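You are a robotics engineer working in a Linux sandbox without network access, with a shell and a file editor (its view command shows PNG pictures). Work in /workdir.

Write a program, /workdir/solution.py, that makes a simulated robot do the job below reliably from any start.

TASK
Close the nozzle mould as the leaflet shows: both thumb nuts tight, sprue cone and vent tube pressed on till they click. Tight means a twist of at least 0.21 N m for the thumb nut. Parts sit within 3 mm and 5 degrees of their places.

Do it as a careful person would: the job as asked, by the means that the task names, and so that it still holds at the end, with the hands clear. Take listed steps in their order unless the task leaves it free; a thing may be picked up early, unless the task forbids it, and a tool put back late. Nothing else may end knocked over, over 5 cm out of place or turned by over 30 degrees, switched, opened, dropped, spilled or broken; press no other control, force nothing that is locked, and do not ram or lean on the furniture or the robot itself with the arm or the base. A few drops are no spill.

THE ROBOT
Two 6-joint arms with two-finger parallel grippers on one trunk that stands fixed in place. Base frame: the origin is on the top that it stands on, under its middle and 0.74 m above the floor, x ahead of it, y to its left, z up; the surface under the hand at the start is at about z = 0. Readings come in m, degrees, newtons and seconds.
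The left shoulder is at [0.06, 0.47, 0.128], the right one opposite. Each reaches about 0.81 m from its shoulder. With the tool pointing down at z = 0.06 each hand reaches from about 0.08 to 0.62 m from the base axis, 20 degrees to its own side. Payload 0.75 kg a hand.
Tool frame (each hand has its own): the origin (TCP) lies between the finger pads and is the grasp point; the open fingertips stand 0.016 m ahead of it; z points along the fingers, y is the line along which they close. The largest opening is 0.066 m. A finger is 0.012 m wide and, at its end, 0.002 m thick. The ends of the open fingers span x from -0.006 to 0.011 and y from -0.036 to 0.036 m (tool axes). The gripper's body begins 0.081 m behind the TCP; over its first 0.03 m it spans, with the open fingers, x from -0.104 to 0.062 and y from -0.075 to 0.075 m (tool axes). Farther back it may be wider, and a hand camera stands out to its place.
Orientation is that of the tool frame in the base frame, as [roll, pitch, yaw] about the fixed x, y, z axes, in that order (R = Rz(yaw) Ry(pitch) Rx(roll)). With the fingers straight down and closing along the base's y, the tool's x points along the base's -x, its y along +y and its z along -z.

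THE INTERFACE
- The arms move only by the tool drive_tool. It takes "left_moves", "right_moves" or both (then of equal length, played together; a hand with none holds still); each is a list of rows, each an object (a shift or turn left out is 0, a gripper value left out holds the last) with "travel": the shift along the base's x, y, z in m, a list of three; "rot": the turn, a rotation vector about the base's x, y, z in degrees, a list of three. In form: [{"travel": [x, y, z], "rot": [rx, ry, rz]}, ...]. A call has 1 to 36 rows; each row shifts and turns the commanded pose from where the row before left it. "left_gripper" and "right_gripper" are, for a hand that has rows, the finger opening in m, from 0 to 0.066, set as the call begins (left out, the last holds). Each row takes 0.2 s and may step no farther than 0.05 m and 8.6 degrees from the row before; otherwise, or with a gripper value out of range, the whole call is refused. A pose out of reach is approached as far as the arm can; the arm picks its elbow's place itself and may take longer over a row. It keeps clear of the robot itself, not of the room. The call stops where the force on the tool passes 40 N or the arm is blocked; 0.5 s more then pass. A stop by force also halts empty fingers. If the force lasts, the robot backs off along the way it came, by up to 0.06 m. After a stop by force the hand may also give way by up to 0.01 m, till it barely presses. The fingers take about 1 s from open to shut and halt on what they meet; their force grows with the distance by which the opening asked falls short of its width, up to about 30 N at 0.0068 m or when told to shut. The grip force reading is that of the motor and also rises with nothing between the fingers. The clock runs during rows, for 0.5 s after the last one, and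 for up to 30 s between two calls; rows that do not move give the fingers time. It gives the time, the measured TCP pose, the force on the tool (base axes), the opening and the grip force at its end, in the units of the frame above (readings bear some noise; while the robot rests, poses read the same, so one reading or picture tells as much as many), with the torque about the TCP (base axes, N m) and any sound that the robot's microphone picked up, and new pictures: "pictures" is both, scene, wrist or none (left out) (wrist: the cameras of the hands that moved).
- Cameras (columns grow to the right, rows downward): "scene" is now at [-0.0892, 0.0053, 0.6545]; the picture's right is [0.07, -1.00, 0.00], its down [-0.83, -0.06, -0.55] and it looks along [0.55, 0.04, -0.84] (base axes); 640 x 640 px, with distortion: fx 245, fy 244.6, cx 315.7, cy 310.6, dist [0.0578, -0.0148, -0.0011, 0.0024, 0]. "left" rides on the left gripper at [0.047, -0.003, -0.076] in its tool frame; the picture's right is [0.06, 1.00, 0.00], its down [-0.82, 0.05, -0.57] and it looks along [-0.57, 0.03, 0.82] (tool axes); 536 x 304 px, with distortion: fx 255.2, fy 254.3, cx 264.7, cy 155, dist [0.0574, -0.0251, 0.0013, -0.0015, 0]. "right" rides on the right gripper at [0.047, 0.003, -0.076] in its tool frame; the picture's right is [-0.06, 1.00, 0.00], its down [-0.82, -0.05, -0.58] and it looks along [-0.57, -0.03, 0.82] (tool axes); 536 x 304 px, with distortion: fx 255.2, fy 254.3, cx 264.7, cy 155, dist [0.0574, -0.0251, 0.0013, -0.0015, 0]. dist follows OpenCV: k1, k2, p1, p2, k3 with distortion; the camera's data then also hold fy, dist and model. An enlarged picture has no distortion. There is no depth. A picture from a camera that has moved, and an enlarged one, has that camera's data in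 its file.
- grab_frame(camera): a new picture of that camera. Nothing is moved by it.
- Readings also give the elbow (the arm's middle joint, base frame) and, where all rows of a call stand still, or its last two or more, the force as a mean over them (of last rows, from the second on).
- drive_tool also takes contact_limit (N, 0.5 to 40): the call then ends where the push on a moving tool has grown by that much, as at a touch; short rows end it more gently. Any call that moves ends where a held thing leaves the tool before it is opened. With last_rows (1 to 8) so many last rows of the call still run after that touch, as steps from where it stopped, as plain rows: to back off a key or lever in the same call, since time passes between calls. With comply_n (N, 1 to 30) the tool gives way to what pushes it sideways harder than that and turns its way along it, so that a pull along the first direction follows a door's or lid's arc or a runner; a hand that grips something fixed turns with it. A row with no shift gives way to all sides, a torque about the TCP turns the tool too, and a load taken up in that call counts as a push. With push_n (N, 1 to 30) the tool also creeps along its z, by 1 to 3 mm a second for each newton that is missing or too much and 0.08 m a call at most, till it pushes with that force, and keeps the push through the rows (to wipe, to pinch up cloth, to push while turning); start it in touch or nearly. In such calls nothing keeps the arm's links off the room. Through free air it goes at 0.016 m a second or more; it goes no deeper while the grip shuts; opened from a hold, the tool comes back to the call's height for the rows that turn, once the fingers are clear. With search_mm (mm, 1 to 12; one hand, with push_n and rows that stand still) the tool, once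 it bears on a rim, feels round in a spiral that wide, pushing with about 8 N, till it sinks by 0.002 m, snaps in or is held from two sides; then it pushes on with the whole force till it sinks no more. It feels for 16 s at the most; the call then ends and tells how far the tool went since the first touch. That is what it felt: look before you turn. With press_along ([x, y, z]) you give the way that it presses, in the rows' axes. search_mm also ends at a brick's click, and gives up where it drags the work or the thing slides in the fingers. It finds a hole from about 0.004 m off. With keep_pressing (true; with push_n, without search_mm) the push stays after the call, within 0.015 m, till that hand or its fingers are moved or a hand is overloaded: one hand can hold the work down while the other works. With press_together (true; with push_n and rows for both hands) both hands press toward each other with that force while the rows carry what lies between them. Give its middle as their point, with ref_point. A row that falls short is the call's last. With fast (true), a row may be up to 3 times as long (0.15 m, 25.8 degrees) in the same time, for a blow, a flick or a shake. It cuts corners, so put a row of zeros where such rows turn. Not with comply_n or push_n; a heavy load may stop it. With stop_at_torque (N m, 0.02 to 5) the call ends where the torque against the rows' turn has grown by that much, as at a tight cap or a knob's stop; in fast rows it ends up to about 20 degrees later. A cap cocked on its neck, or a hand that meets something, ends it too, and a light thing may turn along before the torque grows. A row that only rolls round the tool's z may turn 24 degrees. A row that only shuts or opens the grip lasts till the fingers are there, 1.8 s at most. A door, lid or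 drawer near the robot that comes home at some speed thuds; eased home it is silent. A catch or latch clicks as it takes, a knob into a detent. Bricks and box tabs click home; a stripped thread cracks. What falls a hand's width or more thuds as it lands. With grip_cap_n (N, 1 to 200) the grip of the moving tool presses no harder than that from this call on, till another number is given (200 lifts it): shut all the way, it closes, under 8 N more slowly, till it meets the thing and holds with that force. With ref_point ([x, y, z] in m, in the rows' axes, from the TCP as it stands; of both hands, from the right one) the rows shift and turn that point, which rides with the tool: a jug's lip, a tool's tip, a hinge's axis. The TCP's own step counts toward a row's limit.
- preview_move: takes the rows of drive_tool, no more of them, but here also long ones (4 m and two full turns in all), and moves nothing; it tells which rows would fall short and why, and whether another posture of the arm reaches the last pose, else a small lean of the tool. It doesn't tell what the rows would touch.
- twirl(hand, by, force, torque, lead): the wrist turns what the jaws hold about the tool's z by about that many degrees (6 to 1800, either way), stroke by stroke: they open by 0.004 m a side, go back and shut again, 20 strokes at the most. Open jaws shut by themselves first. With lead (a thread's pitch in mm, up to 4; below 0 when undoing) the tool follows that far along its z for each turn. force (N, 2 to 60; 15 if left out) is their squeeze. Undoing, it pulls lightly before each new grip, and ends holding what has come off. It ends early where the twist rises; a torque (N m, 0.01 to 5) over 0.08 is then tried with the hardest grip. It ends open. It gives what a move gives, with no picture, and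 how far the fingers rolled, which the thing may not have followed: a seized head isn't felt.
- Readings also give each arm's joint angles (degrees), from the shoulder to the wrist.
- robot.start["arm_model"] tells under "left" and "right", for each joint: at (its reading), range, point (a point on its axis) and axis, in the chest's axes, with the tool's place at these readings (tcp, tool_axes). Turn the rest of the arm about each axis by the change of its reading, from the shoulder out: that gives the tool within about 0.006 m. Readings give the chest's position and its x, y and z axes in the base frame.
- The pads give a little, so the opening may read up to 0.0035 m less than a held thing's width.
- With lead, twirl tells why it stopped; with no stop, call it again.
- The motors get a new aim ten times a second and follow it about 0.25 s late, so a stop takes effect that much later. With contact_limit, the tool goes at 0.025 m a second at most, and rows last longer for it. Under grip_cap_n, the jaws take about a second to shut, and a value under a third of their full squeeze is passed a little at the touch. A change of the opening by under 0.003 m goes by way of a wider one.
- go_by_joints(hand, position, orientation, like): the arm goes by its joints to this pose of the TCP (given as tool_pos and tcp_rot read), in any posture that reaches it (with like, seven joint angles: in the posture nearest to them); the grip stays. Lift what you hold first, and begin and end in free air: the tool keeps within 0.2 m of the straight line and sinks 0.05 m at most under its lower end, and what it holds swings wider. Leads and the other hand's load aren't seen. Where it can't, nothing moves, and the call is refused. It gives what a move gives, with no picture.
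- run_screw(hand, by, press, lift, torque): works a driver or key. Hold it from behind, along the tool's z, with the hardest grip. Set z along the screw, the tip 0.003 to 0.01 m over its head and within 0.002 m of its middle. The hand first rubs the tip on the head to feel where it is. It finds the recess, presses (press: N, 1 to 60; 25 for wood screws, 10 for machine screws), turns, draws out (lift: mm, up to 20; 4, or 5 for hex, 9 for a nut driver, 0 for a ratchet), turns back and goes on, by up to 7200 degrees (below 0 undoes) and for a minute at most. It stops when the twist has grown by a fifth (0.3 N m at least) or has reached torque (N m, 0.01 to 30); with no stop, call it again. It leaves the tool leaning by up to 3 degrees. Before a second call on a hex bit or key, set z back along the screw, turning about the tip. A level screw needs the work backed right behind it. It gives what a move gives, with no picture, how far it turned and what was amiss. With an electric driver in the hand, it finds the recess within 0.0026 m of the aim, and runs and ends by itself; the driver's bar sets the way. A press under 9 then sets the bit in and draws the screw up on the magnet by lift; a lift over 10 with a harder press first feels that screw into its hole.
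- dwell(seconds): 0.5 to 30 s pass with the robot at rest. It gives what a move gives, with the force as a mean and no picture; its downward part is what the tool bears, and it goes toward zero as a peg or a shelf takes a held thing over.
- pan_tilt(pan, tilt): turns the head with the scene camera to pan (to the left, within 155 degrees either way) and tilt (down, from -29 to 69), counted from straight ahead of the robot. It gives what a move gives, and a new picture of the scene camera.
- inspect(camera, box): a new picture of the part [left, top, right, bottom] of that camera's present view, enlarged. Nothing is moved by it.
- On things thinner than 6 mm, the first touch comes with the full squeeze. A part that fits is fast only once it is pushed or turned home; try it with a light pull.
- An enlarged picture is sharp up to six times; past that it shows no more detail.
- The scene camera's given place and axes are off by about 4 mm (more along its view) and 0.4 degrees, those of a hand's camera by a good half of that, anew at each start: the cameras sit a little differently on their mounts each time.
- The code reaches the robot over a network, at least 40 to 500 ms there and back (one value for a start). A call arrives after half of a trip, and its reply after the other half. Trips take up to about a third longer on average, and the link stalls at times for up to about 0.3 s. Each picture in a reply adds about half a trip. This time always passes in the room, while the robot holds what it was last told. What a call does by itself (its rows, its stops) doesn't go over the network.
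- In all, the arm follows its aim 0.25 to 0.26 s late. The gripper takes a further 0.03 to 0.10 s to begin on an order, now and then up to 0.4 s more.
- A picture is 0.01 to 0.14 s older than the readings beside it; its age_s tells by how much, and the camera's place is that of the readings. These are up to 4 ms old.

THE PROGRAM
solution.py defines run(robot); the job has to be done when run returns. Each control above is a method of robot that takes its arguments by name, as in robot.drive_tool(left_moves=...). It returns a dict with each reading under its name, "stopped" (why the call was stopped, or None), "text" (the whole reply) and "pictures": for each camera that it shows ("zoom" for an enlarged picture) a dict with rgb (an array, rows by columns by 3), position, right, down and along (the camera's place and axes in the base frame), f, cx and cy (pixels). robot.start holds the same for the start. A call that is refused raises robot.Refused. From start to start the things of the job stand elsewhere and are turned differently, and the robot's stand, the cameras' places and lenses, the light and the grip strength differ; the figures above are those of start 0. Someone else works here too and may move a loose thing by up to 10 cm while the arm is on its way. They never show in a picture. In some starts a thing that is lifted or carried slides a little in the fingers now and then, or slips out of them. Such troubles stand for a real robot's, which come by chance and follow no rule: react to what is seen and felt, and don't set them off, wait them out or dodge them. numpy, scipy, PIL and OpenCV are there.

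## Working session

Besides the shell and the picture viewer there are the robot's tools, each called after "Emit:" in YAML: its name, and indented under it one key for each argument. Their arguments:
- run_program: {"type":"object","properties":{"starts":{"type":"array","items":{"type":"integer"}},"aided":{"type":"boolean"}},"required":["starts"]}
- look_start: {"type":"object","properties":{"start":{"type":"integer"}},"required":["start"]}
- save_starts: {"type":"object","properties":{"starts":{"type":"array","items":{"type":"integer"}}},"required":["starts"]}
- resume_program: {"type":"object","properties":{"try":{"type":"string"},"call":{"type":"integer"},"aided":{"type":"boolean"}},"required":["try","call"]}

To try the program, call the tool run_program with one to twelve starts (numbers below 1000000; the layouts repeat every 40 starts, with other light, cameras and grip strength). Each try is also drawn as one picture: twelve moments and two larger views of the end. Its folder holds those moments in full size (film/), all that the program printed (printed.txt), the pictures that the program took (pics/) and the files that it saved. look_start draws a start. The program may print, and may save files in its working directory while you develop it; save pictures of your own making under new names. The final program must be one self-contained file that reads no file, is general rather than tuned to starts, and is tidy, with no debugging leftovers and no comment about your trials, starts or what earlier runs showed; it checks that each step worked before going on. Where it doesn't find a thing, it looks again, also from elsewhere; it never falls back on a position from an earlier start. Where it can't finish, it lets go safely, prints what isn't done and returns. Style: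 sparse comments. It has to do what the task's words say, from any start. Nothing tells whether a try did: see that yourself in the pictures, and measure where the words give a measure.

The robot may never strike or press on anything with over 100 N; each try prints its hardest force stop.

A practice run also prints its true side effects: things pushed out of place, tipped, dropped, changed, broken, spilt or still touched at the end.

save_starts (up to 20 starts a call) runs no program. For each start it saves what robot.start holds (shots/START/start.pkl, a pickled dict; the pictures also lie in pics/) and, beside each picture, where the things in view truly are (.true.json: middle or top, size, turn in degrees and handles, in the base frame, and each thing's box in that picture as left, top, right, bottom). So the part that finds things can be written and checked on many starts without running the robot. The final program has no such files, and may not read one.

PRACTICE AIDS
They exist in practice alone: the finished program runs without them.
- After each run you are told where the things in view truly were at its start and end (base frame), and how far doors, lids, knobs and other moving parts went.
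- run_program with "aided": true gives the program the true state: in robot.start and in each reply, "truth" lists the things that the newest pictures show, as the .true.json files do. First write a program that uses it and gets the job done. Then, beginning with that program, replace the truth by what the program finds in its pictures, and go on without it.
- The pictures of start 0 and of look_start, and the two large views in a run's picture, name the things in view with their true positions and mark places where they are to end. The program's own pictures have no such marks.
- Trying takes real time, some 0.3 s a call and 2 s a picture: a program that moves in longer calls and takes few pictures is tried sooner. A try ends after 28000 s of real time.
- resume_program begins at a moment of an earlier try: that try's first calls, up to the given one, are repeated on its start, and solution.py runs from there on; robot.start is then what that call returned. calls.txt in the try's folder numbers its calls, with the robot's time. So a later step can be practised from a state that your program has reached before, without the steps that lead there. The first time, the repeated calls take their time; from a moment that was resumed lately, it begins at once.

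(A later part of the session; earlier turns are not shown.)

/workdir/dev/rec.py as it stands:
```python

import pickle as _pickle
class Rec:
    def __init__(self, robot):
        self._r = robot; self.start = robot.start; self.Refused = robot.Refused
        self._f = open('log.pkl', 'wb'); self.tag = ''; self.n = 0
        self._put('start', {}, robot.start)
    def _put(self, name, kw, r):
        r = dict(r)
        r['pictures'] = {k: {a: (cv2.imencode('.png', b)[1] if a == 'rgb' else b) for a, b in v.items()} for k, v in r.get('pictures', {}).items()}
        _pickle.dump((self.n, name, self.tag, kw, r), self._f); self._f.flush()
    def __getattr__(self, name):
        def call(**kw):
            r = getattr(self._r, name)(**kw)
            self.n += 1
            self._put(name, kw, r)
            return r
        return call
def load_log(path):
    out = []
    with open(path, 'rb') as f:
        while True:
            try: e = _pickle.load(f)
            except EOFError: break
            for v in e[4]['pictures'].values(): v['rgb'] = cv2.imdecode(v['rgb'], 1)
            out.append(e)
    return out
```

```bash
cd /workdir && cut -c1-190 runs/010_start14/notes.txt | grep -v found | head -90
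```

```text
18   look blur 28.2 [9.2 4.6 -1.9 1.8 -0.75 -0.66] {plate:[259 0.86] lid:[10 0.62] core:[50 0.98] clip:[23 1.0] tube:[27 1.0]} [half half nut cone]
20   look blur 6.7 [1.0 0.31 0.54 -0.06 0.29 -0.13] {plate:[281 0.86] lid:[15 0.60] half:[44 1.0] clip:[48 0.98]} []
22   look blur 4.7 [2.2 0.31 -0.73 -0.20 0.16 -0.11] {plate:[268 0.93] half:[44 0.80] core:[31 0.94] clip:[14 0.88] tube:[21 1.0] nut:[17 0.89] cone:[23 0.66]} []
22 ===== core 52.5
25   look blur 4.9 [-0.26 1.6 0.44 0.00 0.08 0.46] {plate:[161 0.78] core:[64 0.94] clip:[43 0.91] tube:[41 0.98] nut:[22 0.85] cone:[22 0.92]} []
25 pick core [2.2 -1.9 -57.8]
26   look blur 2.5 [0.36 -0.52 0.60 -0.07 0.15 0.21] {plate:[95 0.73] core:[80 0.96] clip:[41 0.93] tube:[53 0.98] nut:[25 0.93] cone:[23 0.85]} []
26 pick core [-2.2 0.44 -27.4]
27   look blur 2.1 [-0.35 -0.63 0.51 0.08 0.05 0.10] {plate:[78 0.92] core:[101 0.99] clip:[22 1.0] tube:[71 1.0] nut:[29 1.0] cone:[13 0.81]} []
27 pick core [-0.73 -0.11 -0.61]
28 gripped 20.9 22.3 22.3
29   hold 1 0.99 [-0.33 -0.30 0.05 0.63 0.35 0.08]
29   look blur 2.7 [0.27 0.49 -0.62 0.05 -0.02 -0.13] {plate:[201 0.80] clip:[43 0.98] tube:[38 0.97]} []
31   hold 1 0.93 [-0.21 0.06 0.15 -0.05 -0.13 -0.01]
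31   look blur 3.8 [0.91 0.39 -0.20 -0.12 -0.09 -0.17] {plate:[164 0.94] half:[25 0.89] clip:[34 0.97] tube:[21 1.0] cone:[28 0.76]} []
32   hold 1 0.99 [-0.03 0.04 0.15 -0.04 -0.01 0.00]
32   look blur 3.2 [0.35 -0.23 0.07 0.05 -0.04 -0.02] {plate:[231 0.94] clip:[24 0.96] cone:[12 0.75]} []
32 gauge [1.3 0.42 28.8 0.23 -0.41 -0.26] aim [0.03 0.04 27.1] F [0.88 -1.2 2.3] []
33   hold 1 1.0 [0.00 0.01 -0.03 -0.01 0.00 0.00]
33   look blur 2.2 [-0.07 -0.19 0.13 0.00 -0.00 0.01] {plate:[243 0.94] clip:[21 0.95]} [clip]
33 gauge [0.67 -0.28 20.9 -0.07 0.08 0.02] aim [-0.00 0.01 19.2] F [0.23 -0.40 1.9] []
34   hold 1 0.98 [0.04 0.01 -0.04 -0.00 -0.00 -0.06]
34   look blur 2.2 [0.22 0.16 -0.02 0.06 0.01 0.02] {plate:[250 0.94] clip:[17 1.0] nut:[8 1.0]} []
34 gauge [-0.12 0.31 8.6 0.21 -0.37 -0.05] aim [-0.04 0.01 7.2] F [1.0 -1.2 2.4] []
35   hold 1 0.95 [0.08 -0.03 -0.04 0.00 0.09 -0.00]
35   look blur 2.0 [0.25 -0.22 0.08 0.05 -0.01 -0.08] {plate:[266 0.95] clip:[11 0.92]} []
35 gauge [0.22 0.59 -0.07 0.10 -0.14 -0.05] aim [-0.08 -0.03 -4.0] F [-0.05 0.20 11.5] []
37   look blur 2.6 [-0.02 -0.26 0.14 0.01 0.01 -0.07] {plate:[243 0.88] half:[9 0.64] core:[59 0.91] clip:[38 0.95] nut:[14 0.67] cone:[32 0.74]} []
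37 SEATED core [0.23 0.61 0.00 0.00 0.00 -0.01]
37 ===== far half 97.0
40   look blur 4.5 [3.5 3.0 -0.46 0.24 0.27 0.02] {plate:[120 0.74] half:[122 0.98] core:[26 0.96]} []
40 pick half [-1.7 -3.1 -53.3]
41   look blur 3.2 [0.77 0.49 0.06 0.19 0.07 -0.08] {plate:[58 0.57] half:[117 0.97] core:[15 0.79]} []
41 pick half [-0.00 0.06 -28.4]
42   look blur 3.1 [0.24 0.28 0.10 -0.16 -0.13 0.01] {plate:[37 1.0] half:[102 0.87]} []
42 pick half [-0.20 0.74 -0.75]
43 gripped 13.7 13.4 22.1
44   hold 1 0.85 [-0.49 -0.12 -0.67 -0.15 -0.03 0.11]
44   look blur 3.4 [0.78 0.21 -0.22 0.13 0.15 -0.05] {plate:[81 0.82] core:[17 0.94]} []
47   hold 4 0.82 [-0.05 0.01 -0.05 -0.02 0.00 0.06]
47   look blur 3.9 [-0.87 -0.89 0.51 0.04 -0.34 -0.11] {plate:[176 0.67] half:[76 0.88] core:[17 0.63] clip:[21 0.91] nut:[24 0.89] cone:[18 0.67]} []
48   hold 1 0.84 [0.05 0.09 0.04 -0.05 0.05 -0.08]
48   look blur 2.4 [0.34 -0.43 0.31 0.13 -0.12 0.01] {plate:[161 0.62] half:[49 0.89] clip:[68 0.94] nut:[11 0.85]} [core]
48 gauge [0.63 3.4 63.8 0.20 -0.06 0.08] aim [0.09 2.0 62.0] F [0.65 -0.62 1.1] []
49   hold 1 0.85 [0.03 -0.01 0.26 0.01 0.17 0.01]
49   look blur 2.4 [0.55 0.01 -0.41 0.06 0.04 -0.02] {plate:[222 0.88] half:[15 0.94] clip:[37 0.97]} [core]
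49 gauge [0.12 3.0 19.4 0.24 -0.05 -0.01] aim [-0.01 2.0 19.9] F [0.87 -0.82 0.80] []
50   hold 1 0.85 [0.03 -0.06 0.01 0.10 0.04 0.02]
50   look blur 1.9 [0.04 -0.07 -0.17 0.01 0.09 0.03] {plate:[227 0.88] half:[12 0.92] core:[16 1.0] clip:[31 0.91]} []
50 gauge [-0.17 0.83 12.2 0.28 -0.15 -0.13] aim [-0.06 0.03 12.2] F [1.9 -1.7 0.38] []
51   hold 1 0.86 [0.05 0.02 0.03 0.02 0.08 -0.03]
51   look blur 1.7 [0.26 -0.09 -0.22 -0.03 0.03 -0.00] {plate:[246 0.92] half:[13 0.93] core:[16 1.0] clip:[28 0.90]} []
51 gauge [-1.3 -0.40 12.3 0.02 0.23 -0.09] aim [0.02 0.05 12.2] F [-3.4 3.2 -2.2] []
52   hold 1 0.87 [0.01 0.01 0.01 -0.02 0.01 -0.03]
52   look blur 1.6 [0.04 0.06 -0.08 0.06 0.05 0.01] {plate:[244 0.91] half:[14 0.88] core:[16 1.0] clip:[28 0.90]} []
52 gauge [-1.0 -0.26 12.5 -0.02 0.18 -0.05] aim [0.01 0.01 12.2] F [-4.8 5.0 -2.9] []
53   hold 1 0.85 [0.00 0.02 0.01 -0.04 0.00 0.02]
53   look blur 1.5 [0.07 0.04 0.03 -0.02 0.01 -0.00] {plate:[241 0.91] half:[15 0.94] core:[16 1.0] clip:[30 0.91]} []
53 gauge [-0.83 -0.10 12.6 -0.02 0.13 -0.07] aim [0.02 0.00 12.2] F [-4.1 4.0 -2.5] []
54   hold 6 0.80 [-0.72 0.35 -0.58 -0.43 -0.76 -0.05]
54   look blur 1.7 [0.06 -0.08 0.19 0.00 0.03 -0.03] {plate:[230 0.94] half:[8 0.89] core:[17 1.0] clip:[27 0.90]} []
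54 gauge [0.84 0.36 5.7 -0.71 -0.82 0.13] aim [0.36 -0.71 0.78] F [-1.6 2.9 8.5] []
55   hold 1 0.82 [-0.25 0.22 -0.51 -0.32 -0.53 0.02]
55   look blur 1.8 [-0.03 0.04 -0.23 -0.02 0.01 0.00] {plate:[248 0.94] half:[12 0.92] core:[16 1.0] clip:[24 0.89]} []
55 gauge [0.17 -1.7 9.1 -1.2 -0.06 0.13] aim [0.22 -0.25 12.7] F [1.6 -1.3 -5.1] []
56   hold 2 0.81 [-0.06 -0.02 0.08 0.01 0.01 0.03]
56   look blur 1.7 [0.07 -0.04 -0.17 -0.01 0.08 0.01] {plate:[233 0.92] half:[11 0.92] core:[16 1.0] clip:[28 0.93]} []
56 gauge [0.83 -0.35 9.6 -0.31 0.15 0.11] aim [-0.02 -0.06 12.1] F [5.8 -5.3 -3.6] []
57   hold 2 0.80 [0.04 -0.02 0.03 0.08 0.03 -0.01]
57   look blur 1.6 [-0.01 -0.12 0.08 0.02 0.03 0.02] {plate:[235 0.93] half:[12 1.0] core:[16 1.0] clip:[29 0.91]} []
57 gauge [0.88 -0.19 11.1 -0.21 0.06 0.13] aim [-0.02 0.04 12.2] F [6.1 -6.6 -3.2] []
58   hold 1 0.80 [0.01 -0.01 -0.02 0.04 -0.00 -0.01]
58   look blur 1.5 [-0.02 -0.04 -0.00 0.03 -0.01 -0.00] {plate:[241 0.94] half:[11 0.92] core:[16 1.0] clip:[29 0.91]} []
58 gauge [0.75 -0.28 11.3 -0.20 0.13 0.14] aim [-0.01 0.01 12.2] F [6.3 -6.2 -2.8] []
59   hold 1 0.82 [0.05 -0.12 0.03 0.40 0.09 -0.18]
59   look blur 1.8 [0.45 -0.15 0.02 0.01 -0.02 -0.03] {plate:[224 0.93] half:[8 0.89] core:[17 1.0] clip:[22 0.81]} []
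59 gauge [0.26 0.31 2.9 0.50 0.12 0.14] aim [-0.12 0.05 0.17] F [-0.61 0.08 0.25] []
60   hold 6 0.77 [-0.23 -0.30 -1.9 0.51 -0.93 -0.22]
60   look blur 1.7 [-0.02 0.11 -0.01 0.00 0.01 0.01] {plate:[225 0.94] half:[6 1.0] core:[17 1.0] clip:[22 0.88]} []
60 gauge [0.55 0.23 1.6 -0.33 0.32 0.27] aim [-0.28 -0.25 -2.1] F [0.33 -1.3 3.1] []
61   hold 6 0.76 [-2.9 -0.59 -3.7 0.92 -4.5 -0.11]
61   look blur 1.8 [0.08 -0.03 -0.11 0.03 0.01 0.04] {plate:[204 0.96] core:[18 1.0] clip:[26 0.90]} []
61 gauge [0.79 0.20 2.7 -4.0 0.39 0.46] aim [-0.62 -3.0 -5.3] F [1.6 -1.2 10.6] []
62   hold 2 0.84 [-2.1 -1.2 -2.7 1.2 -3.0 0.54]
62   look blur 2.3 [0.28 0.03 0.41 -0.02 0.08 0.05] {plate:[144 0.74] core:[18 1.0] clip:[29 0.81]} []
62 gauge [-0.23 0.27 1.2 -1.9 0.52 -0.55] aim [-1.3 -2.4 -12.6] F [-0.10 -0.14 12.4] []
63   hold 6 0.72 [-1.3 -1.1 -1.6 1.6 -1.6 -0.01]
63   look blur 2.2 [-0.02 -0.18 0.43 0.07 -0.21 -0.04] {plate:[84 0.46] core:[19 1.0] clip:[35 0.83]} []
63 gauge [-0.59 0.59 0.70 -0.05 0.59 -0.76] aim [-1.1 -1.5 -19.6] F [-6.4 6.6 24.3] []
65   look blur 2.8 [1.3 -0.24 0.16 -0.12 0.11 -0.06] {plate:[160 0.77] clip:[26 0.96] cone:[12 0.71]} [half core]
```

```bash
cd /workdir && cat build.sh && wc -l src/*.py dev/*.py && cat src/a_head.py src/b_kin.py src/c_mesh.py
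```

```text
cd /workdir; cat src/*.py dev/rec.py dev/hook.py > solution.py; for x in "$@"; do echo "$x" >> solution.py; done; python3 -m py_compile solution.py
   88 src/a_head.py
   56 src/b_kin.py
  125 src/c_mesh.py
   94 src/d_parts.py
  246 src/e_vis.py
   88 src/f_find.py
  202 src/g_arm.py
  146 src/h_bench.py
  153 src/i_handle.py
  157 src/j_job.py
   61 dev/arm0.py
   46 dev/dimfit.py
   27 dev/exp1.py
   48 dev/exp2.py
   22 dev/exp3.py
   18 dev/exp4.py
   41 dev/fingerfit.py
   20 dev/fric.py
   32 dev/hook.py
   17 dev/kin1.py
   24 dev/kin2.py
   39 dev/lib.py
   45 dev/params.py
   27 dev/rec.py
   22 dev/stair.py
   17 dev/t_find.py
   24 dev/t_plan.py
 1885 total
"""Closes the nozzle mould: core, halves, clips, lid, thumb nuts, sprue cone, vent tube."""
from functools import cached_property

import cv2
import numpy as np
from scipy.spatial import ConvexHull

MM = 1e-3
DEG = np.pi / 180
X, Y, Z = np.eye(3)


# ---------------------------------------------------------------- poses

def rot(v):
    return cv2.Rodrigues(np.asarray(v, float))[0]


def rotvec(R):
    v = np.array([R[2, 1] - R[1, 2], R[0, 2] - R[2, 0], R[1, 0] - R[0, 1]]) / 2
    s, c = np.linalg.norm(v), (np.trace(R[:3, :3]) - 1) / 2
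    if c < -0.99:
        return cv2.Rodrigues(np.ascontiguousarray(R[:3, :3]))[0].ravel()
    return v if s < 1e-9 else v / s * np.arctan2(s, c)


def euler(degrees):
    roll, pitch, yaw = np.array(degrees) * DEG
    return rot(Z * yaw) @ rot(Y * pitch) @ rot(X * roll)


def pose(p=(0, 0, 0), R=None):
    T = np.eye(4)
    T[:3, 3] = p
    if R is not None:
        T[:3, :3] = R
    return T


def upright(x, y, z=0.0, yaw=0.0):
    return pose((x, y, z), rot(Z * yaw))


def inv(T):
    return pose(-T[:3, :3].T @ T[:3, 3], T[:3, :3].T)


def apply(T, p):
    return np.asarray(p, float) @ T[:3, :3].T + T[:3, 3]


def nudged(T, d):
    return pose(T[:3, 3] + d[:3], rot(d[3:]) @ T[:3, :3])


def shifted(T, v):
    return pose(T[:3, 3] + v, T[:3, :3])


def gap(A, B):
    """The shift and turn that lead from pose B to pose A."""
    return np.concatenate([A[:3, 3] - B[:3, 3], rotvec(A[:3, :3] @ B[:3, :3].T)])


def yaw_of(T):
    return np.arctan2(T[1, 0] - T[0, 1], T[0, 0] + T[1, 1])


def tilt_of(T):
    return np.arccos(np.clip(T[2, 2], -1, 1))


def wrap(a, period=2 * np.pi):
    return (a + period / 2) % period - period / 2


def norm(v):
    return np.linalg.norm(v, axis=-1)


def unit(v):
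    v = np.asarray(v, float)
    return v / np.maximum(norm(v), 1e-12)[..., None]


def pointing_down(heading):
    """Tool axes with the fingers down and the hand camera looking along the heading."""
    return rot(Z * heading) @ np.diag([-1.0, 1.0, -1.0])


# ---------------------------------------------------------------- kinematics

class Linkage:
    """Waist, shoulder, elbow and a spherical wrist; all angles are zero with the arm straight up."""

    def __init__(self, model, chest):
        use = [0, 1, 3, 4, 5, 6]
        point = np.array(model["point"])[use] + chest
        axis = np.array(model["axis"])[use]
        tcp = np.array(model["tcp"]) + chest
        R = np.array(model["tool_axes"]).T
        self.shoulder = point[1]
        self.upper, self.fore, self.hand = norm(point[2] - point[1]), norm(point[4] - point[2]), norm(tcp - point[4])
        self.limits = np.tile([-np.pi, np.pi], (6, 1))
        q = self.solve(pose(tcp, R), margin=0)
        self.sign = np.sign((self.frames(q)[1] * axis).sum(1))
        self.zero = q - self.sign * np.array(model["at"])[use] * DEG
        self.limits = np.sort(self.zero[:, None] + self.sign[:, None] * np.array(model["range"])[use] * DEG)

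    def frames(self, q):
        """Points on the joint axes, the axes, and the tool's pose."""
        R0 = rot(Z * q[0])
        R1 = R0 @ rot(Y * q[1])
        R2 = R1 @ rot(Y * q[2])
        R3 = R2 @ rot(Z * q[3])
        R4 = R3 @ rot(Y * q[4])
        elbow = self.shoulder + R1[:, 2] * self.upper
        wrist = elbow + R2[:, 2] * self.fore
        points = np.array([self.shoulder, self.shoulder, elbow, wrist, wrist, wrist])
        axes = np.array([Z, R0[:, 1], R0[:, 1], R2[:, 2], R3[:, 1], R4[:, 2]])
        return points, axes, pose(wrist + R4[:, 2] * self.hand, R4 @ rot(Z * q[5]))

    def tool(self, q):
        return self.frames(q)[2]

    def jacobian(self, q):
        points, axes, T = self.frames(q)
        return np.vstack([np.cross(axes, T[:3, 3] - points).T, axes.T])

    def solve(self, T, margin=3 * DEG):
        """Elbow-up joint angles for a tool pose, or None."""
        w = T[:3, 3] - T[:3, 2] * self.hand - self.shoulder
        c = (w @ w - self.upper ** 2 - self.fore ** 2) / (2 * self.upper * self.fore)
        if abs(c) > 1:
            return None
        waist, elbow = np.arctan2(w[1], w[0]), np.arccos(c)
        shoulder = (np.arctan2(np.hypot(w[0], w[1]), w[2])
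                    - np.arctan2(self.fore * np.sin(elbow), self.upper + self.fore * c))
        M = (rot(Z * waist) @ rot(Y * (shoulder + elbow))).T @ T[:3, :3]
        q = np.array([waist, shoulder, elbow, np.arctan2(M[1, 2], M[0, 2]),
                      np.arccos(np.clip(M[2, 2], -1, 1)), np.arctan2(M[2, 1], -M[2, 0])])
        if np.any(q < self.limits[:, 0] + margin) or np.any(q > self.limits[:, 1] - margin):
            return None
        return q


# ---------------------------------------------------------------- meshes

def ears(outline):
    """Triangles that fill a counter-clockwise outline."""
    def area(a, b, c):
        return (b[0] - a[0]) * (c[..., 1] - a[1]) - (b[1] - a[1]) * (c[..., 0] - a[0])

    left, out = list(range(len(outline))), []
    while len(left) > 3:
        for k in range(len(left)):
            ear = [left[k - 2], left[k - 1], left[k]]
            a, b, c = outline[ear]
            rest = outline[[i for i in left if i not in ear]]
            inside = np.minimum(np.minimum(area(a, b, rest), area(b, c, rest)), area(c, a, rest)) >= 0
            if area(a, b, c) > 0 and not inside.any():
                break
        out.append(ear)
        left.remove(ear[1])
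    return np.array(out + [left])


def loft(levels, hollow=False, creases=True):
    """Triangles and edges of a stack of (outline, height) in mm; a hollow stack closes on itself."""
    rings = np.array([np.c_[o, np.full(len(o), z)] for o, z in levels]) * MM
    a = rings if hollow else rings[:-1]
    d = np.roll(rings, -1, 0) if hollow else rings[1:]
    b, c = np.roll(a, -1, 1), np.roll(d, -1, 1)
    tris = [np.stack([a, b, c], 2).reshape(-1, 3, 3), np.stack([a, c, d], 2).reshape(-1, 3, 3)]
    faces = np.concatenate([unit(np.cross(c - a, d - b)), (a + b + c + d) / 4], 2)
    if hollow:
        below, above = np.roll(faces, 1, 0), faces
    else:
        fill = ears(rings[len(rings) // 2])
        tris += [rings[0][fill[:, ::-1]], rings[-1][fill]]
        foot, top = (np.tile(np.r_[n, r.mean(0)], (1, len(r), 1)) for n, r in ((-Z, rings[0]), (Z, rings[-1])))
        below, above = np.concatenate([foot, faces]), np.concatenate([faces, top])
    ends = np.concatenate([np.stack([a, d], 2), np.stack([rings, np.roll(rings, -1, 1)], 2)]).reshape(-1, 2, 3)
    sides = np.concatenate([np.stack([np.roll(faces, 1, 1), faces], 2), np.stack([below, above], 2)]).reshape(-1, 2, 6)
    sharp = ((sides[:, 0, :3] * sides[:, 1, :3]).sum(1) < np.cos(33 * DEG)) & creases
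    return np.concatenate(tris), ends, sides[..., :3], sides[..., 3:], sharp


def mark(outline, z):
    """The rim of a hole in a level face."""
    p = np.c_[outline, np.full(len(outline), z)] * MM
    ends = np.stack([p, np.roll(p, -1, 0)], 1)
    return (np.zeros((0, 3, 3)), ends, np.tile(Z if z else -Z, (len(p), 2, 1)),
            np.tile(p.mean(0), (len(p), 2, 1)), np.ones(len(p), bool))


def rect(x0, x1, y0, y1, inset=0.0):
    (x0, x1), (y0, y1) = np.sort([x0, x1]) + [inset, -inset], np.sort([y0, y1]) + [inset, -inset]
    return np.array([[x0, y0], [x1, y0], [x1, y1], [x0, y1]], float)


def oval(a, b, power=2.0, n=32, x=0.0):
    t = np.arange(n) * 2 * np.pi / n
    p = np.c_[np.cos(t), np.sin(t)].round(12)
    return np.sign(p) * np.abs(p) ** (2 / power) * [a, b] + [x, 0]


def block(x0, x1, y0, y1, profile, **kw):
    return loft([(rect(x0, x1, y0, y1, inset), z) for inset, z in profile], **kw)


def lathe(profile, x=0.0, n=32, **kw):
    return loft([(oval(r, r, n=n, x=x), z) for r, z in profile], **kw)


def rounded(z0, z1, r):
    steps = [(r * (1 - np.sin(t)), r * (1 - np.cos(t))) for t in np.linspace(0, np.pi / 2, 4)]
    return [(i, z0 + h) for i, h in steps] + [(i, z1 - h) for i, h in steps[::-1]]


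class Shape:
    def __init__(self, *pieces):
        self.tris, self.ends, self.normals, self.beside, self.sharp = (np.concatenate(x) for x in zip(*pieces))
        self.boxes = np.array([[p[0].min((0, 1)), p[0].max((0, 1))] for p in pieces if len(p[0])])
        corners = np.unique(self.tris.reshape(-1, 3), axis=0)
        self.hull = corners[ConvexHull(corners).vertices]
        self.low, self.high = corners.min(0), corners.max(0)
        self.middle = (self.low + self.high) / 2
        self.radius = norm(corners - self.middle).max()

    @cached_property
    def dots(self):
        """Points spread over the surface."""
        mix = np.array([[i, j, 16 - i - j] for i in range(17) for j in range(17 - i)]) / 16
        points = (mix @ self.tris).reshape(-1, 3)
        first = np.unique((points / max(self.radius / 6, 5 * MM)).round(), axis=0, return_index=True)[1]
        return np.vstack([self.hull, points[first]])


class Body:
    def __init__(self, shape, T=None, colour=None):
        self.shape, self.T, self.colour = shape, T, colour

    def at(self, T):
        return Body(self.shape, T, self.colour)

    @property
    def middle(self):
        return apply(self.T, self.shape.middle)

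    @property
    def hull(self):
        return apply(self.T, self.shape.hull)

    def distance(self, points):
        p = apply(inv(self.T), points)[:, None]
        out = np.maximum(self.shape.boxes[:, 0] - p, p - self.shape.boxes[:, 1])
        return (norm(np.maximum(out, 0)) + np.minimum(out.max(2), 0)).min(1)


def clearance(movers, others, most=0.04):
    """The least distance between two groups of bodies, counted up to a limit."""
    for mover in movers:
        middle = mover.middle
        for other in others:
            if (norm(middle - other.middle) < mover.shape.radius + other.shape.radius + most
                    and other.distance([middle])[0] < mover.shape.radius + most):
                most = min(most, other.distance(apply(mover.T, mover.shape.dots)).min())
    return most
```

```bash
cd /workdir && cat src/d_parts.py src/e_vis.py
```

```text
# ---------------------------------------------------------------- the parts, in mm

DECK, STUD, STUD_TOP, SPRUE, VENT = 12.0, 78.5, 94.5, -20.0, 26.0


def plate_shape():
    pieces = [block(-104.25, 104.25, -54.05, 54.05, [(-0.1, 0), (0, DECK)]),
              block(-15, 15, -5, 5, [(0, DECK), (0, 25.5), (1.4, 27.2)])]
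    fence = [(0, DECK), (0, 18.5), (1.4, 20.2)]
    for s in (1, -1):
        pieces.append(lathe([(4, DECK), (4, STUD_TOP - 1.6), (3, STUD_TOP)], x=s * STUD, n=24))
        pieces.append(block(-54, 54, s * 30.65, s * 38, fence))
        pieces += [block(e * 46.6, e * 54, s * 20, s * 30.65, fence) for e in (1, -1)]
    return Shape(*pieces)


def half_shape():
    outline = np.vstack([[[46, 0], [46, 30], [-46, 30], [-46, 0]], oval(33.9, 17.8, 2.8, 40)[20::-1]])
    flanges = [loft([(rect(s * 46, s * 64, 0, t), z) for t, z in ((9, 0), (9, 48), (6, 54))]) for s in (1, -1)]
    shape = Shape(loft([(outline, 0), (outline, 56)]),
                  block(-6.7, 6.7, 27, 53.5, rounded(14.2, 53.8, 0.7), creases=False), *flanges)
    seams = (norm(np.abs(shape.ends[..., :2]) - [46 * MM, 0]) < 1e-6).all(1)
    shape.normals[seams] = 0
    return shape


def clip_shape():
    side = np.array([[11.5, 15.65], [-11.5, 15.65], [-11.5, 9.6], [4.45, 9.6]])
    return Shape(loft([(np.vstack([side, side[::-1] * [1, -1]]), z) for z in (0, 44)]))


def spigots():
    return [lathe([(r, 10), (r, 18.6), (r - 0.9, 20), (bore, 20), (bore, 10)], x=x, n=24, hollow=True)
            for x, r, bore in ((SPRUE, 6.85, 4.77), (VENT, 4.35, 2.22))]


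def lid_shape():
    holes = [mark(oval(4.85, 4.85, x=x), z) for x in (STUD, -STUD) for z in (0, 10)]
    return Shape(block(-94.9, 94.9, -24.95, 24.95, [(0, 0), (0, 10)]), *spigots(), *holes)


def nut_shape():
    corners = oval(15, 15, n=10)
    head = (corners[:, None] + (np.roll(corners, -1, 0) - corners)[:, None] * np.arange(3)[:, None] / 3).reshape(-1, 2)
    collar, bore = oval(8, 8, n=30), oval(4.24, 4.24, n=30)
    return Shape(loft([(collar, 0), (collar, 5), (head, 5), (head, 16), (bore, 16), (bore, 0)], hollow=True))


def leaflet_shape():
    shape = Shape(loft([(rect(-210, 210, -96, 96), 0), (rect(-210, 210, 42, 46), 265)]))
    shape.boxes = np.array([[[-210, -100 + 0.52 * z, z], [210, 96, z + 19]] for z in range(0, 265, 19)]) * MM
    return shape


SHAPES = {
    "plate": plate_shape(), "half": half_shape(), "clip": clip_shape(), "lid": lid_shape(), "nut": nut_shape(),
    "core": Shape(loft([(oval(29, 13.05, 2.85, 48), 0), (oval(26, 10.05, 2.85, 48), 50)])),
    "cone": Shape(lathe([(12.05, 0), (12.05, 12), (21.05, 28), (21.05, 38), (18.87, 38), (18.87, 30), (5, 14.8),
                         (5, 12), (7.2, 12), (7.2, 0)], hollow=True)),
    "tube": Shape(lathe([(7.82, 0), (7.82, 40), (4.72, 40), (4.72, 0)], hollow=True)),
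    "spigots": Shape(*spigots()),
    "leaflet": leaflet_shape(),
}
PAINT = {"core": "green", "half": "orange", "clip": "blue", "nut": "yellow", "tube": "red"}


def finger_shapes(side):
    def piece(*levels):
        return Shape(loft([(rect(x0, x1, side * y0, side * y1), z) for x0, x1, y0, y1, z in levels]))

    return (piece((-18, 17.47, 4.46, 21.5, -29), (-1.77, 8.2, 0, 1.8, 16.7)),
            piece((-26, 18, 9, 30, -81), (-30, 25, 7, 30, -55), (-25, 27, 6.2, 29, -47), (-22, 24, 5.5, 28, -40),
                  (-19.5, 18.8, 4.8, 24, -33), (-17.8, 17.3, 4.5, 21.3, -28.5)))


FINGERS = {side: finger_shapes(side) for side in (1, -1)}
PALM = Shape(*[block(x0, x1, -y, y, [(0, z0), (0, z1)]) for x0, x1, y, z0, z1 in (
    (-38, 28, 75, -114, -81), (28, 66, 12, -96, -71), (-104, -38, 24, -150, -81), (-38, 28, 33, -225, -114))])
LIMB = Shape(block(-30, 30, -35, 35, [(0, -20), (0, 325)]))
MAST = [Body(Shape(lathe([(50, 0), (50, 12)], n=12), lathe([(36, 12), (36, 45)], n=12)), np.eye(4)),
        Body(Shape(lathe([(22, 0), (22, 500)], n=12)), pose(R=rot(-Y * 10 * DEG)))]
FOOT = Shape(lathe([(110, 0), (110, 10)], n=12), lathe([(75, 10), (75, 150)], n=12))

# the turn after which a part looks the same
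PERIOD = {"plate": 180, "core": 180, "nut": 36, "cone": 1, "tube": 1}


class Part(Body):
    def __init__(self, kind):
        super().__init__(SHAPES[kind], None, PAINT.get(kind))
        self.kind, self.period = kind, PERIOD.get(kind, 360) * DEG
        self.seat = None


# ---------------------------------------------------------------- vision

# middle and half width of the hue in degrees, least saturation
COLOURS = {"orange": (21, 11, 0.45), "yellow": (46, 15, 0.33), "red": (358, 12, 0.35),
           "green": (152, 22, 0.23), "blue": (217, 16, 0.35)}


def tint(rgb, colour):
    """How well pixels fit a colour, from 0 to 1; without a colour all fit."""
    if colour is None:
        return np.ones(rgb.shape[:2], np.float32)
    h, s, v = np.moveaxis(cv2.cvtColor(rgb, cv2.COLOR_RGB2HSV), -1, 0)
    hue, width, least = COLOURS[colour]
    return (np.clip((width - np.abs(wrap(h - hue, 360))) / 4 + 0.5, 0, 1)
            * np.clip((s - least) / 0.1 + 0.5, 0, 1) * np.clip((s * v - 6) / 6, 0, 1))


def camera_pose(picture):
    u, _, v = np.linalg.svd(np.array([picture["right"], picture["down"], picture["along"]]).T)
    return pose(picture["position"], u @ v)


class View:
    """A picture without distortion, the pose it was taken from, and what of the robot stands in it."""

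    def __init__(self, picture, T=None, screens=()):
        self.f, self.c = picture["f"], np.array([picture["cx"], picture["cy"]], float) - 0.5
        self.T = camera_pose(picture) if T is None else T
        self.riders = [body.at(inv(self.T) @ body.T) for body in screens]
        rgb = np.asarray(picture["rgb"], np.float32)
        if "dist" in picture:
            lens, plain = (np.array([[self.f, 0, self.c[0]], [0, fy, self.c[1]], [0, 0, 1]])
                           for fy in (picture["fy"], self.f))
            maps = cv2.initUndistortRectifyMap(lens, np.array(picture["dist"], float), None, plain,
                                               rgb.shape[1::-1], cv2.CV_32FC1)
            rgb = cv2.remap(rgb, *maps, cv2.INTER_LINEAR, borderMode=cv2.BORDER_REPLICATE)
        self.rgb = cv2.GaussianBlur(rgb, (0, 0), 0.5 if "dist" in picture else 0.8)
        self.size = np.array(self.rgb.shape[1::-1])

    @property
    def screens(self):
        return [body.at(self.T @ body.T) for body in self.riders]

    def project(self, p):
        v = apply(inv(self.T), p)
        return v[..., :2] / np.maximum(v[..., 2:], 1e-3) * self.f + self.c

    def ray(self, uv):
        uv = (np.asarray(uv, float) - self.c) / self.f
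        return np.concatenate([uv, np.ones_like(uv[..., :1])], -1) @ self.T[:3, :3].T

    def on_level(self, uv, z):
        d = self.ray(uv)
        return self.T[:3, 3] + d * (z - self.T[2, 3]) / np.minimum(d[..., 2:], -1e-3)

    def shows(self, uv, margin=3):
        return np.all((uv > margin) & (uv < self.size - 1 - margin), -1)

    def sample(self, uv, image=None):
        return cv2.remap(self.rgb if image is None else image, uv.astype(np.float32), None,
                         cv2.INTER_LINEAR, borderMode=cv2.BORDER_REPLICATE)

    def hidden(self, points, bodies, slack=0.6 * MM):
        eye = self.T[:3, 3]
        rays = points - eye
        far = norm(rays)
        out = np.zeros(len(points), bool)
        for body in bodies:
            near = np.flatnonzero(~out & (norm(np.cross(rays, body.middle - eye)) < body.shape.radius * far))
            if not len(near):
                continue
            a, b, c = np.moveaxis(apply(body.T, body.shape.tris) - eye, 1, 0)
            dual = np.stack([np.cross(b, c), np.cross(c, a), np.cross(a, b)])
            volume = (dual[0] * a).sum(1)
            front = volume < -1e-14
            w = (dual[:, front] / volume[front, None]) @ rays[near].T
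            out[near] = ((w.min(0) >= 0) & (w.sum(0) > 1 + slack / far[near])).any(0)
        return out

    def silhouette(self, bodies):
        mask = np.zeros(self.rgb.shape[:2], np.uint8)
        for body in bodies:
            tris = apply(body.T, body.shape.tris)
            uv = self.project(tris[((tris - self.T[:3, 3]) @ self.T[:3, 2]).min(1) > 5 * MM])
            for tri in (np.clip(uv, -2e4, 2e4) * 16).round().astype(np.int32):
                cv2.fillConvexPoly(mask, tri, 1, shift=4)
        return mask


class Trace:
    """Points along the edges that a body shows in a view, and the steps in the picture near them."""

    def __init__(self, view, body, others=(), spacing=4.0, most=500):
        self.view, self.body = view, body
        shape = body.shape
        eye = apply(inv(body.T), view.T[:3, 3])
        facing = (shape.normals * (eye - shape.ends.mean(1))[:, None]).sum(2) > 0
        rim = facing[:, 0] != facing[:, 1]
        edge = np.flatnonzero(rim | (shape.sharp & facing.all(1)))
        ends = apply(body.T, shape.ends[edge])
        ahead = ((ends - view.T[:3, 3]) @ view.T[:3, 2]).min(1) > 0.01
        edge, uv = edge[ahead], view.project(ends[ahead])
        length = np.minimum(norm(uv[:, 1] - uv[:, 0]), 1500)
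        total = np.r_[0, np.cumsum(length)]
        at = np.arange(spacing / 2, total[-1], spacing)
        k = np.searchsorted(total, at) - 1
        edge, share = edge[k], ((at - total[k]) / length[k])[:, None]
        local = shape.ends[edge, 0] * (1 - share) + shape.ends[edge, 1] * share
        across = unit(uv[k, 1] - uv[k, 0]) @ [[0, -1], [1, 0]]
        uv = view.project(apply(body.T, local))
        proud = apply(body.T, local + unit(shape.normals[edge].sum(1)) * 0.1 * MM)
        across *= np.where(((view.project(proud) - uv) * across).sum(1) < 0, -1, 1)[:, None]
        widths = np.abs(((view.project(apply(body.T, shape.beside[edge])) - uv[:, None]) * across[:, None]).sum(2))
        keep = np.flatnonzero(view.shows(uv) & (rim[edge] | (widths.min(1) > 1.2)))
        keep = keep[~view.hidden(proud[keep], [body] + [b for b in others if b is not body] + view.screens)]
        keep = keep[::len(keep) // most + 1]
        self.edge, self.share = edge[keep], share[keep]
        self.local, self.across, self.uv, self.rim = local[keep], across[keep], uv[keep], rim[edge[keep]]

    def search(self, reach):
        reach = int(np.ceil(reach)) + 3
        steps = np.arange(-reach, reach + 1)
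        uv = self.uv[:, None] + steps[:, None] * self.across[:, None]
        along = (self.across @ [[0, 1], [-1, 0]])[:, None] * 1.5
        rgb = (self.view.sample(uv - along) + self.view.sample(uv) + self.view.sample(uv + along)) / 3
        own = tint(rgb, self.body.colour)
        if self.body.colour:
            own = np.maximum(own, np.clip((rgb.max(2) - 235) / 30, 0, 0.5))
        slope = norm(rgb[:, 2:] - rgb[:, :-2]) / 2
        before, here, after = slope[:, 1:-3], slope[:, 2:-2], slope[:, 3:-1]
        peak = (here > before) & (here >= after) & self.view.shows(uv[:, 3:-3], 2)
        self.offset = steps[3:-3] + np.where(peak, (after - before) / np.maximum(4 * here - 2 * before - 2 * after, 1e-6), 0)
        inner, outer = own[:, 1:-5], own[:, 6:]
        fits = np.where(self.rim[:, None], inner, np.maximum(inner, outer))
        if self.body.colour:
            fits = fits * np.where(self.rim[:, None], 1 - 0.7 * outer, 0.1 + 0.5 * np.minimum(inner, outer))
        self.worth = peak * fits * np.clip((here - 1.5) / (here + 4), 0, 1)

    def match(self, sigma):
        """Distance in pixels from each point to its likeliest step, and the weight of that match."""
        moved = ((self.view.project(apply(self.body.T, self.local)) - self.uv) * self.across).sum(1)
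        miss = self.offset - moved[:, None]
        weight = self.worth / (1 + (miss / sigma) ** 2 / 3) ** 2
        pick = np.arange(len(miss)), weight.argmax(1)
        return miss[pick], weight[pick]

    def pull(self):
        """The points, and how many pixels across its edge each goes per metre."""
        p = apply(self.body.T, self.local)
        v = apply(inv(self.view.T), p)
        g = np.c_[self.across, -(self.across * v[:, :2]).sum(1) / v[:, 2]] * self.view.f / v[:, 2:]
        return p, g @ self.view.T[:3, :3].T


def spread(shift, turn):
    """Covariance of a pose from its deviations in mm and degrees."""
    return np.diag(np.r_[np.ones(3) * shift * MM, np.ones(3) * turn * DEG] ** 2)


class Fit:
    """Moves the free bodies and views, each held by a prior covariance, till edges and pictures agree."""

    def __init__(self, pairs, free, others=(), reach=12.0):
        self.things = list(free)
        prior = [thing.T.copy() for thing in self.things]
        n = 6 * len(prior)
        stiff = np.zeros((n, n))
        for i, thing in enumerate(self.things):
            stiff[6 * i:6 * i + 6, 6 * i:6 * i + 6] = np.linalg.inv(free[thing])
        others = list(dict.fromkeys(list(others) + [body for _, body in pairs]))
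        self.H = stiff
        sigmas = [s for s in (16, 8, 4, 2, 1) if s <= reach / 2] + [0.6]
        for sigma in sigmas:
            self.traces = [t for t in (Trace(view, body, others) for view, body in pairs) if len(t.uv) > 3]
            for trace in self.traces:
                trace.search(2.5 * sigma + 1)
            for _ in range(4 if n else 0):
                H = stiff.copy()
                g = stiff @ np.concatenate([gap(T, thing.T) for T, thing in zip(prior, self.things)])
                for trace in self.traces:
                    miss, weight = trace.match(sigma)
                    J = self.jacobian(trace)
                    weighted = J.T * weight / max(sigma, 1.0) ** 2
                    H += weighted @ J
                    g += weighted @ miss
                step = np.linalg.solve(H, g)
                for i, thing in enumerate(self.things):
                    thing.T = nudged(thing.T, step[6 * i:6 * i + 6])
                self.H = H

    def jacobian(self, trace):
        p, g = trace.pull()
        J = np.zeros((len(p), 6 * len(self.things)))
        for i, thing in enumerate(self.things):
            sign = (thing is trace.body) - (thing is trace.view)
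            if sign:
                J[:, 6 * i:6 * i + 6] = sign * np.c_[g, np.cross(p - thing.T[:3, 3], g)]
        return J

    def cov(self, thing):
        i = 6 * self.things.index(thing)
        return np.linalg.inv(self.H)[i:i + 6, i:i + 6]

    def support(self, body=None, creases=False):
        """How many outline points lie on a step of the picture, and their share."""
        hits = [np.zeros(0, bool)]
        for t in self.traces:
            if body in (None, t.body):
                miss, weight = t.match(1.0)
                hit = (np.abs(miss) < 1.0) & (weight > 0.03)
                hits.append(hit if creases else hit[t.rim])
        hits = np.concatenate(hits)
        return int(hits.sum()), hits.sum() / max(len(hits), 1)


def best_shift(view, bodies, others, reach):
    """The shift in pixels that lays the bodies' edges best on those of the picture, and its score."""
    step = max(1.0, reach / 14)
    grid = np.arange(-reach, reach + step / 2, step)
    shifts = np.stack(np.meshgrid(grid, grid), -1).reshape(-1, 2)
    score = np.zeros(len(shifts))
    for body in bodies:
        t = Trace(view, body, others, most=250)
        if len(t.uv) < 4:
            continue
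        level = tint(view.rgb, body.colour) if body.colour else np.log(view.rgb.mean(2) + 15)
        level = cv2.GaussianBlur(level.astype(np.float32), (0, 0), 0.6 * step)
        uv, across = t.uv[:, None] + shifts, t.across[:, None] * (step + 0.5)
        drop = (view.sample(uv - across, level) - view.sample(uv + across, level)) * view.shows(uv)
        score += drop[t.rim].sum(0) if body.colour else np.minimum(np.abs(drop), 0.4).sum(0) * 2
    best = np.argmax(score * (1 - 0.1 * (norm(shifts) / reach) ** 2) - 1e-6 * norm(shifts))
    return shifts[best], score[best]


def aim_view(view, bodies, others, reach, rolls=(0,)):
    """Turns a view whose direction is doubtful towards the bodies' edges."""
    def aimed(T, reach):
        view.T = T
        uv = np.clip(view.project(bodies[0].middle), 0, view.size)
        shift, score = best_shift(view, bodies, others, reach)
        return nudged(T, np.r_[0, 0, 0, np.cross(unit(view.ray(uv + shift)), unit(view.ray(uv)))]), score

    starts = [nudged(view.T, np.r_[0, 0, 0, 0, 0, roll * DEG]) for roll in rolls]
    view.T = max((aimed(aimed(T, reach)[0], reach / 2) for T in starts), key=lambda s: s[1])[0]
```

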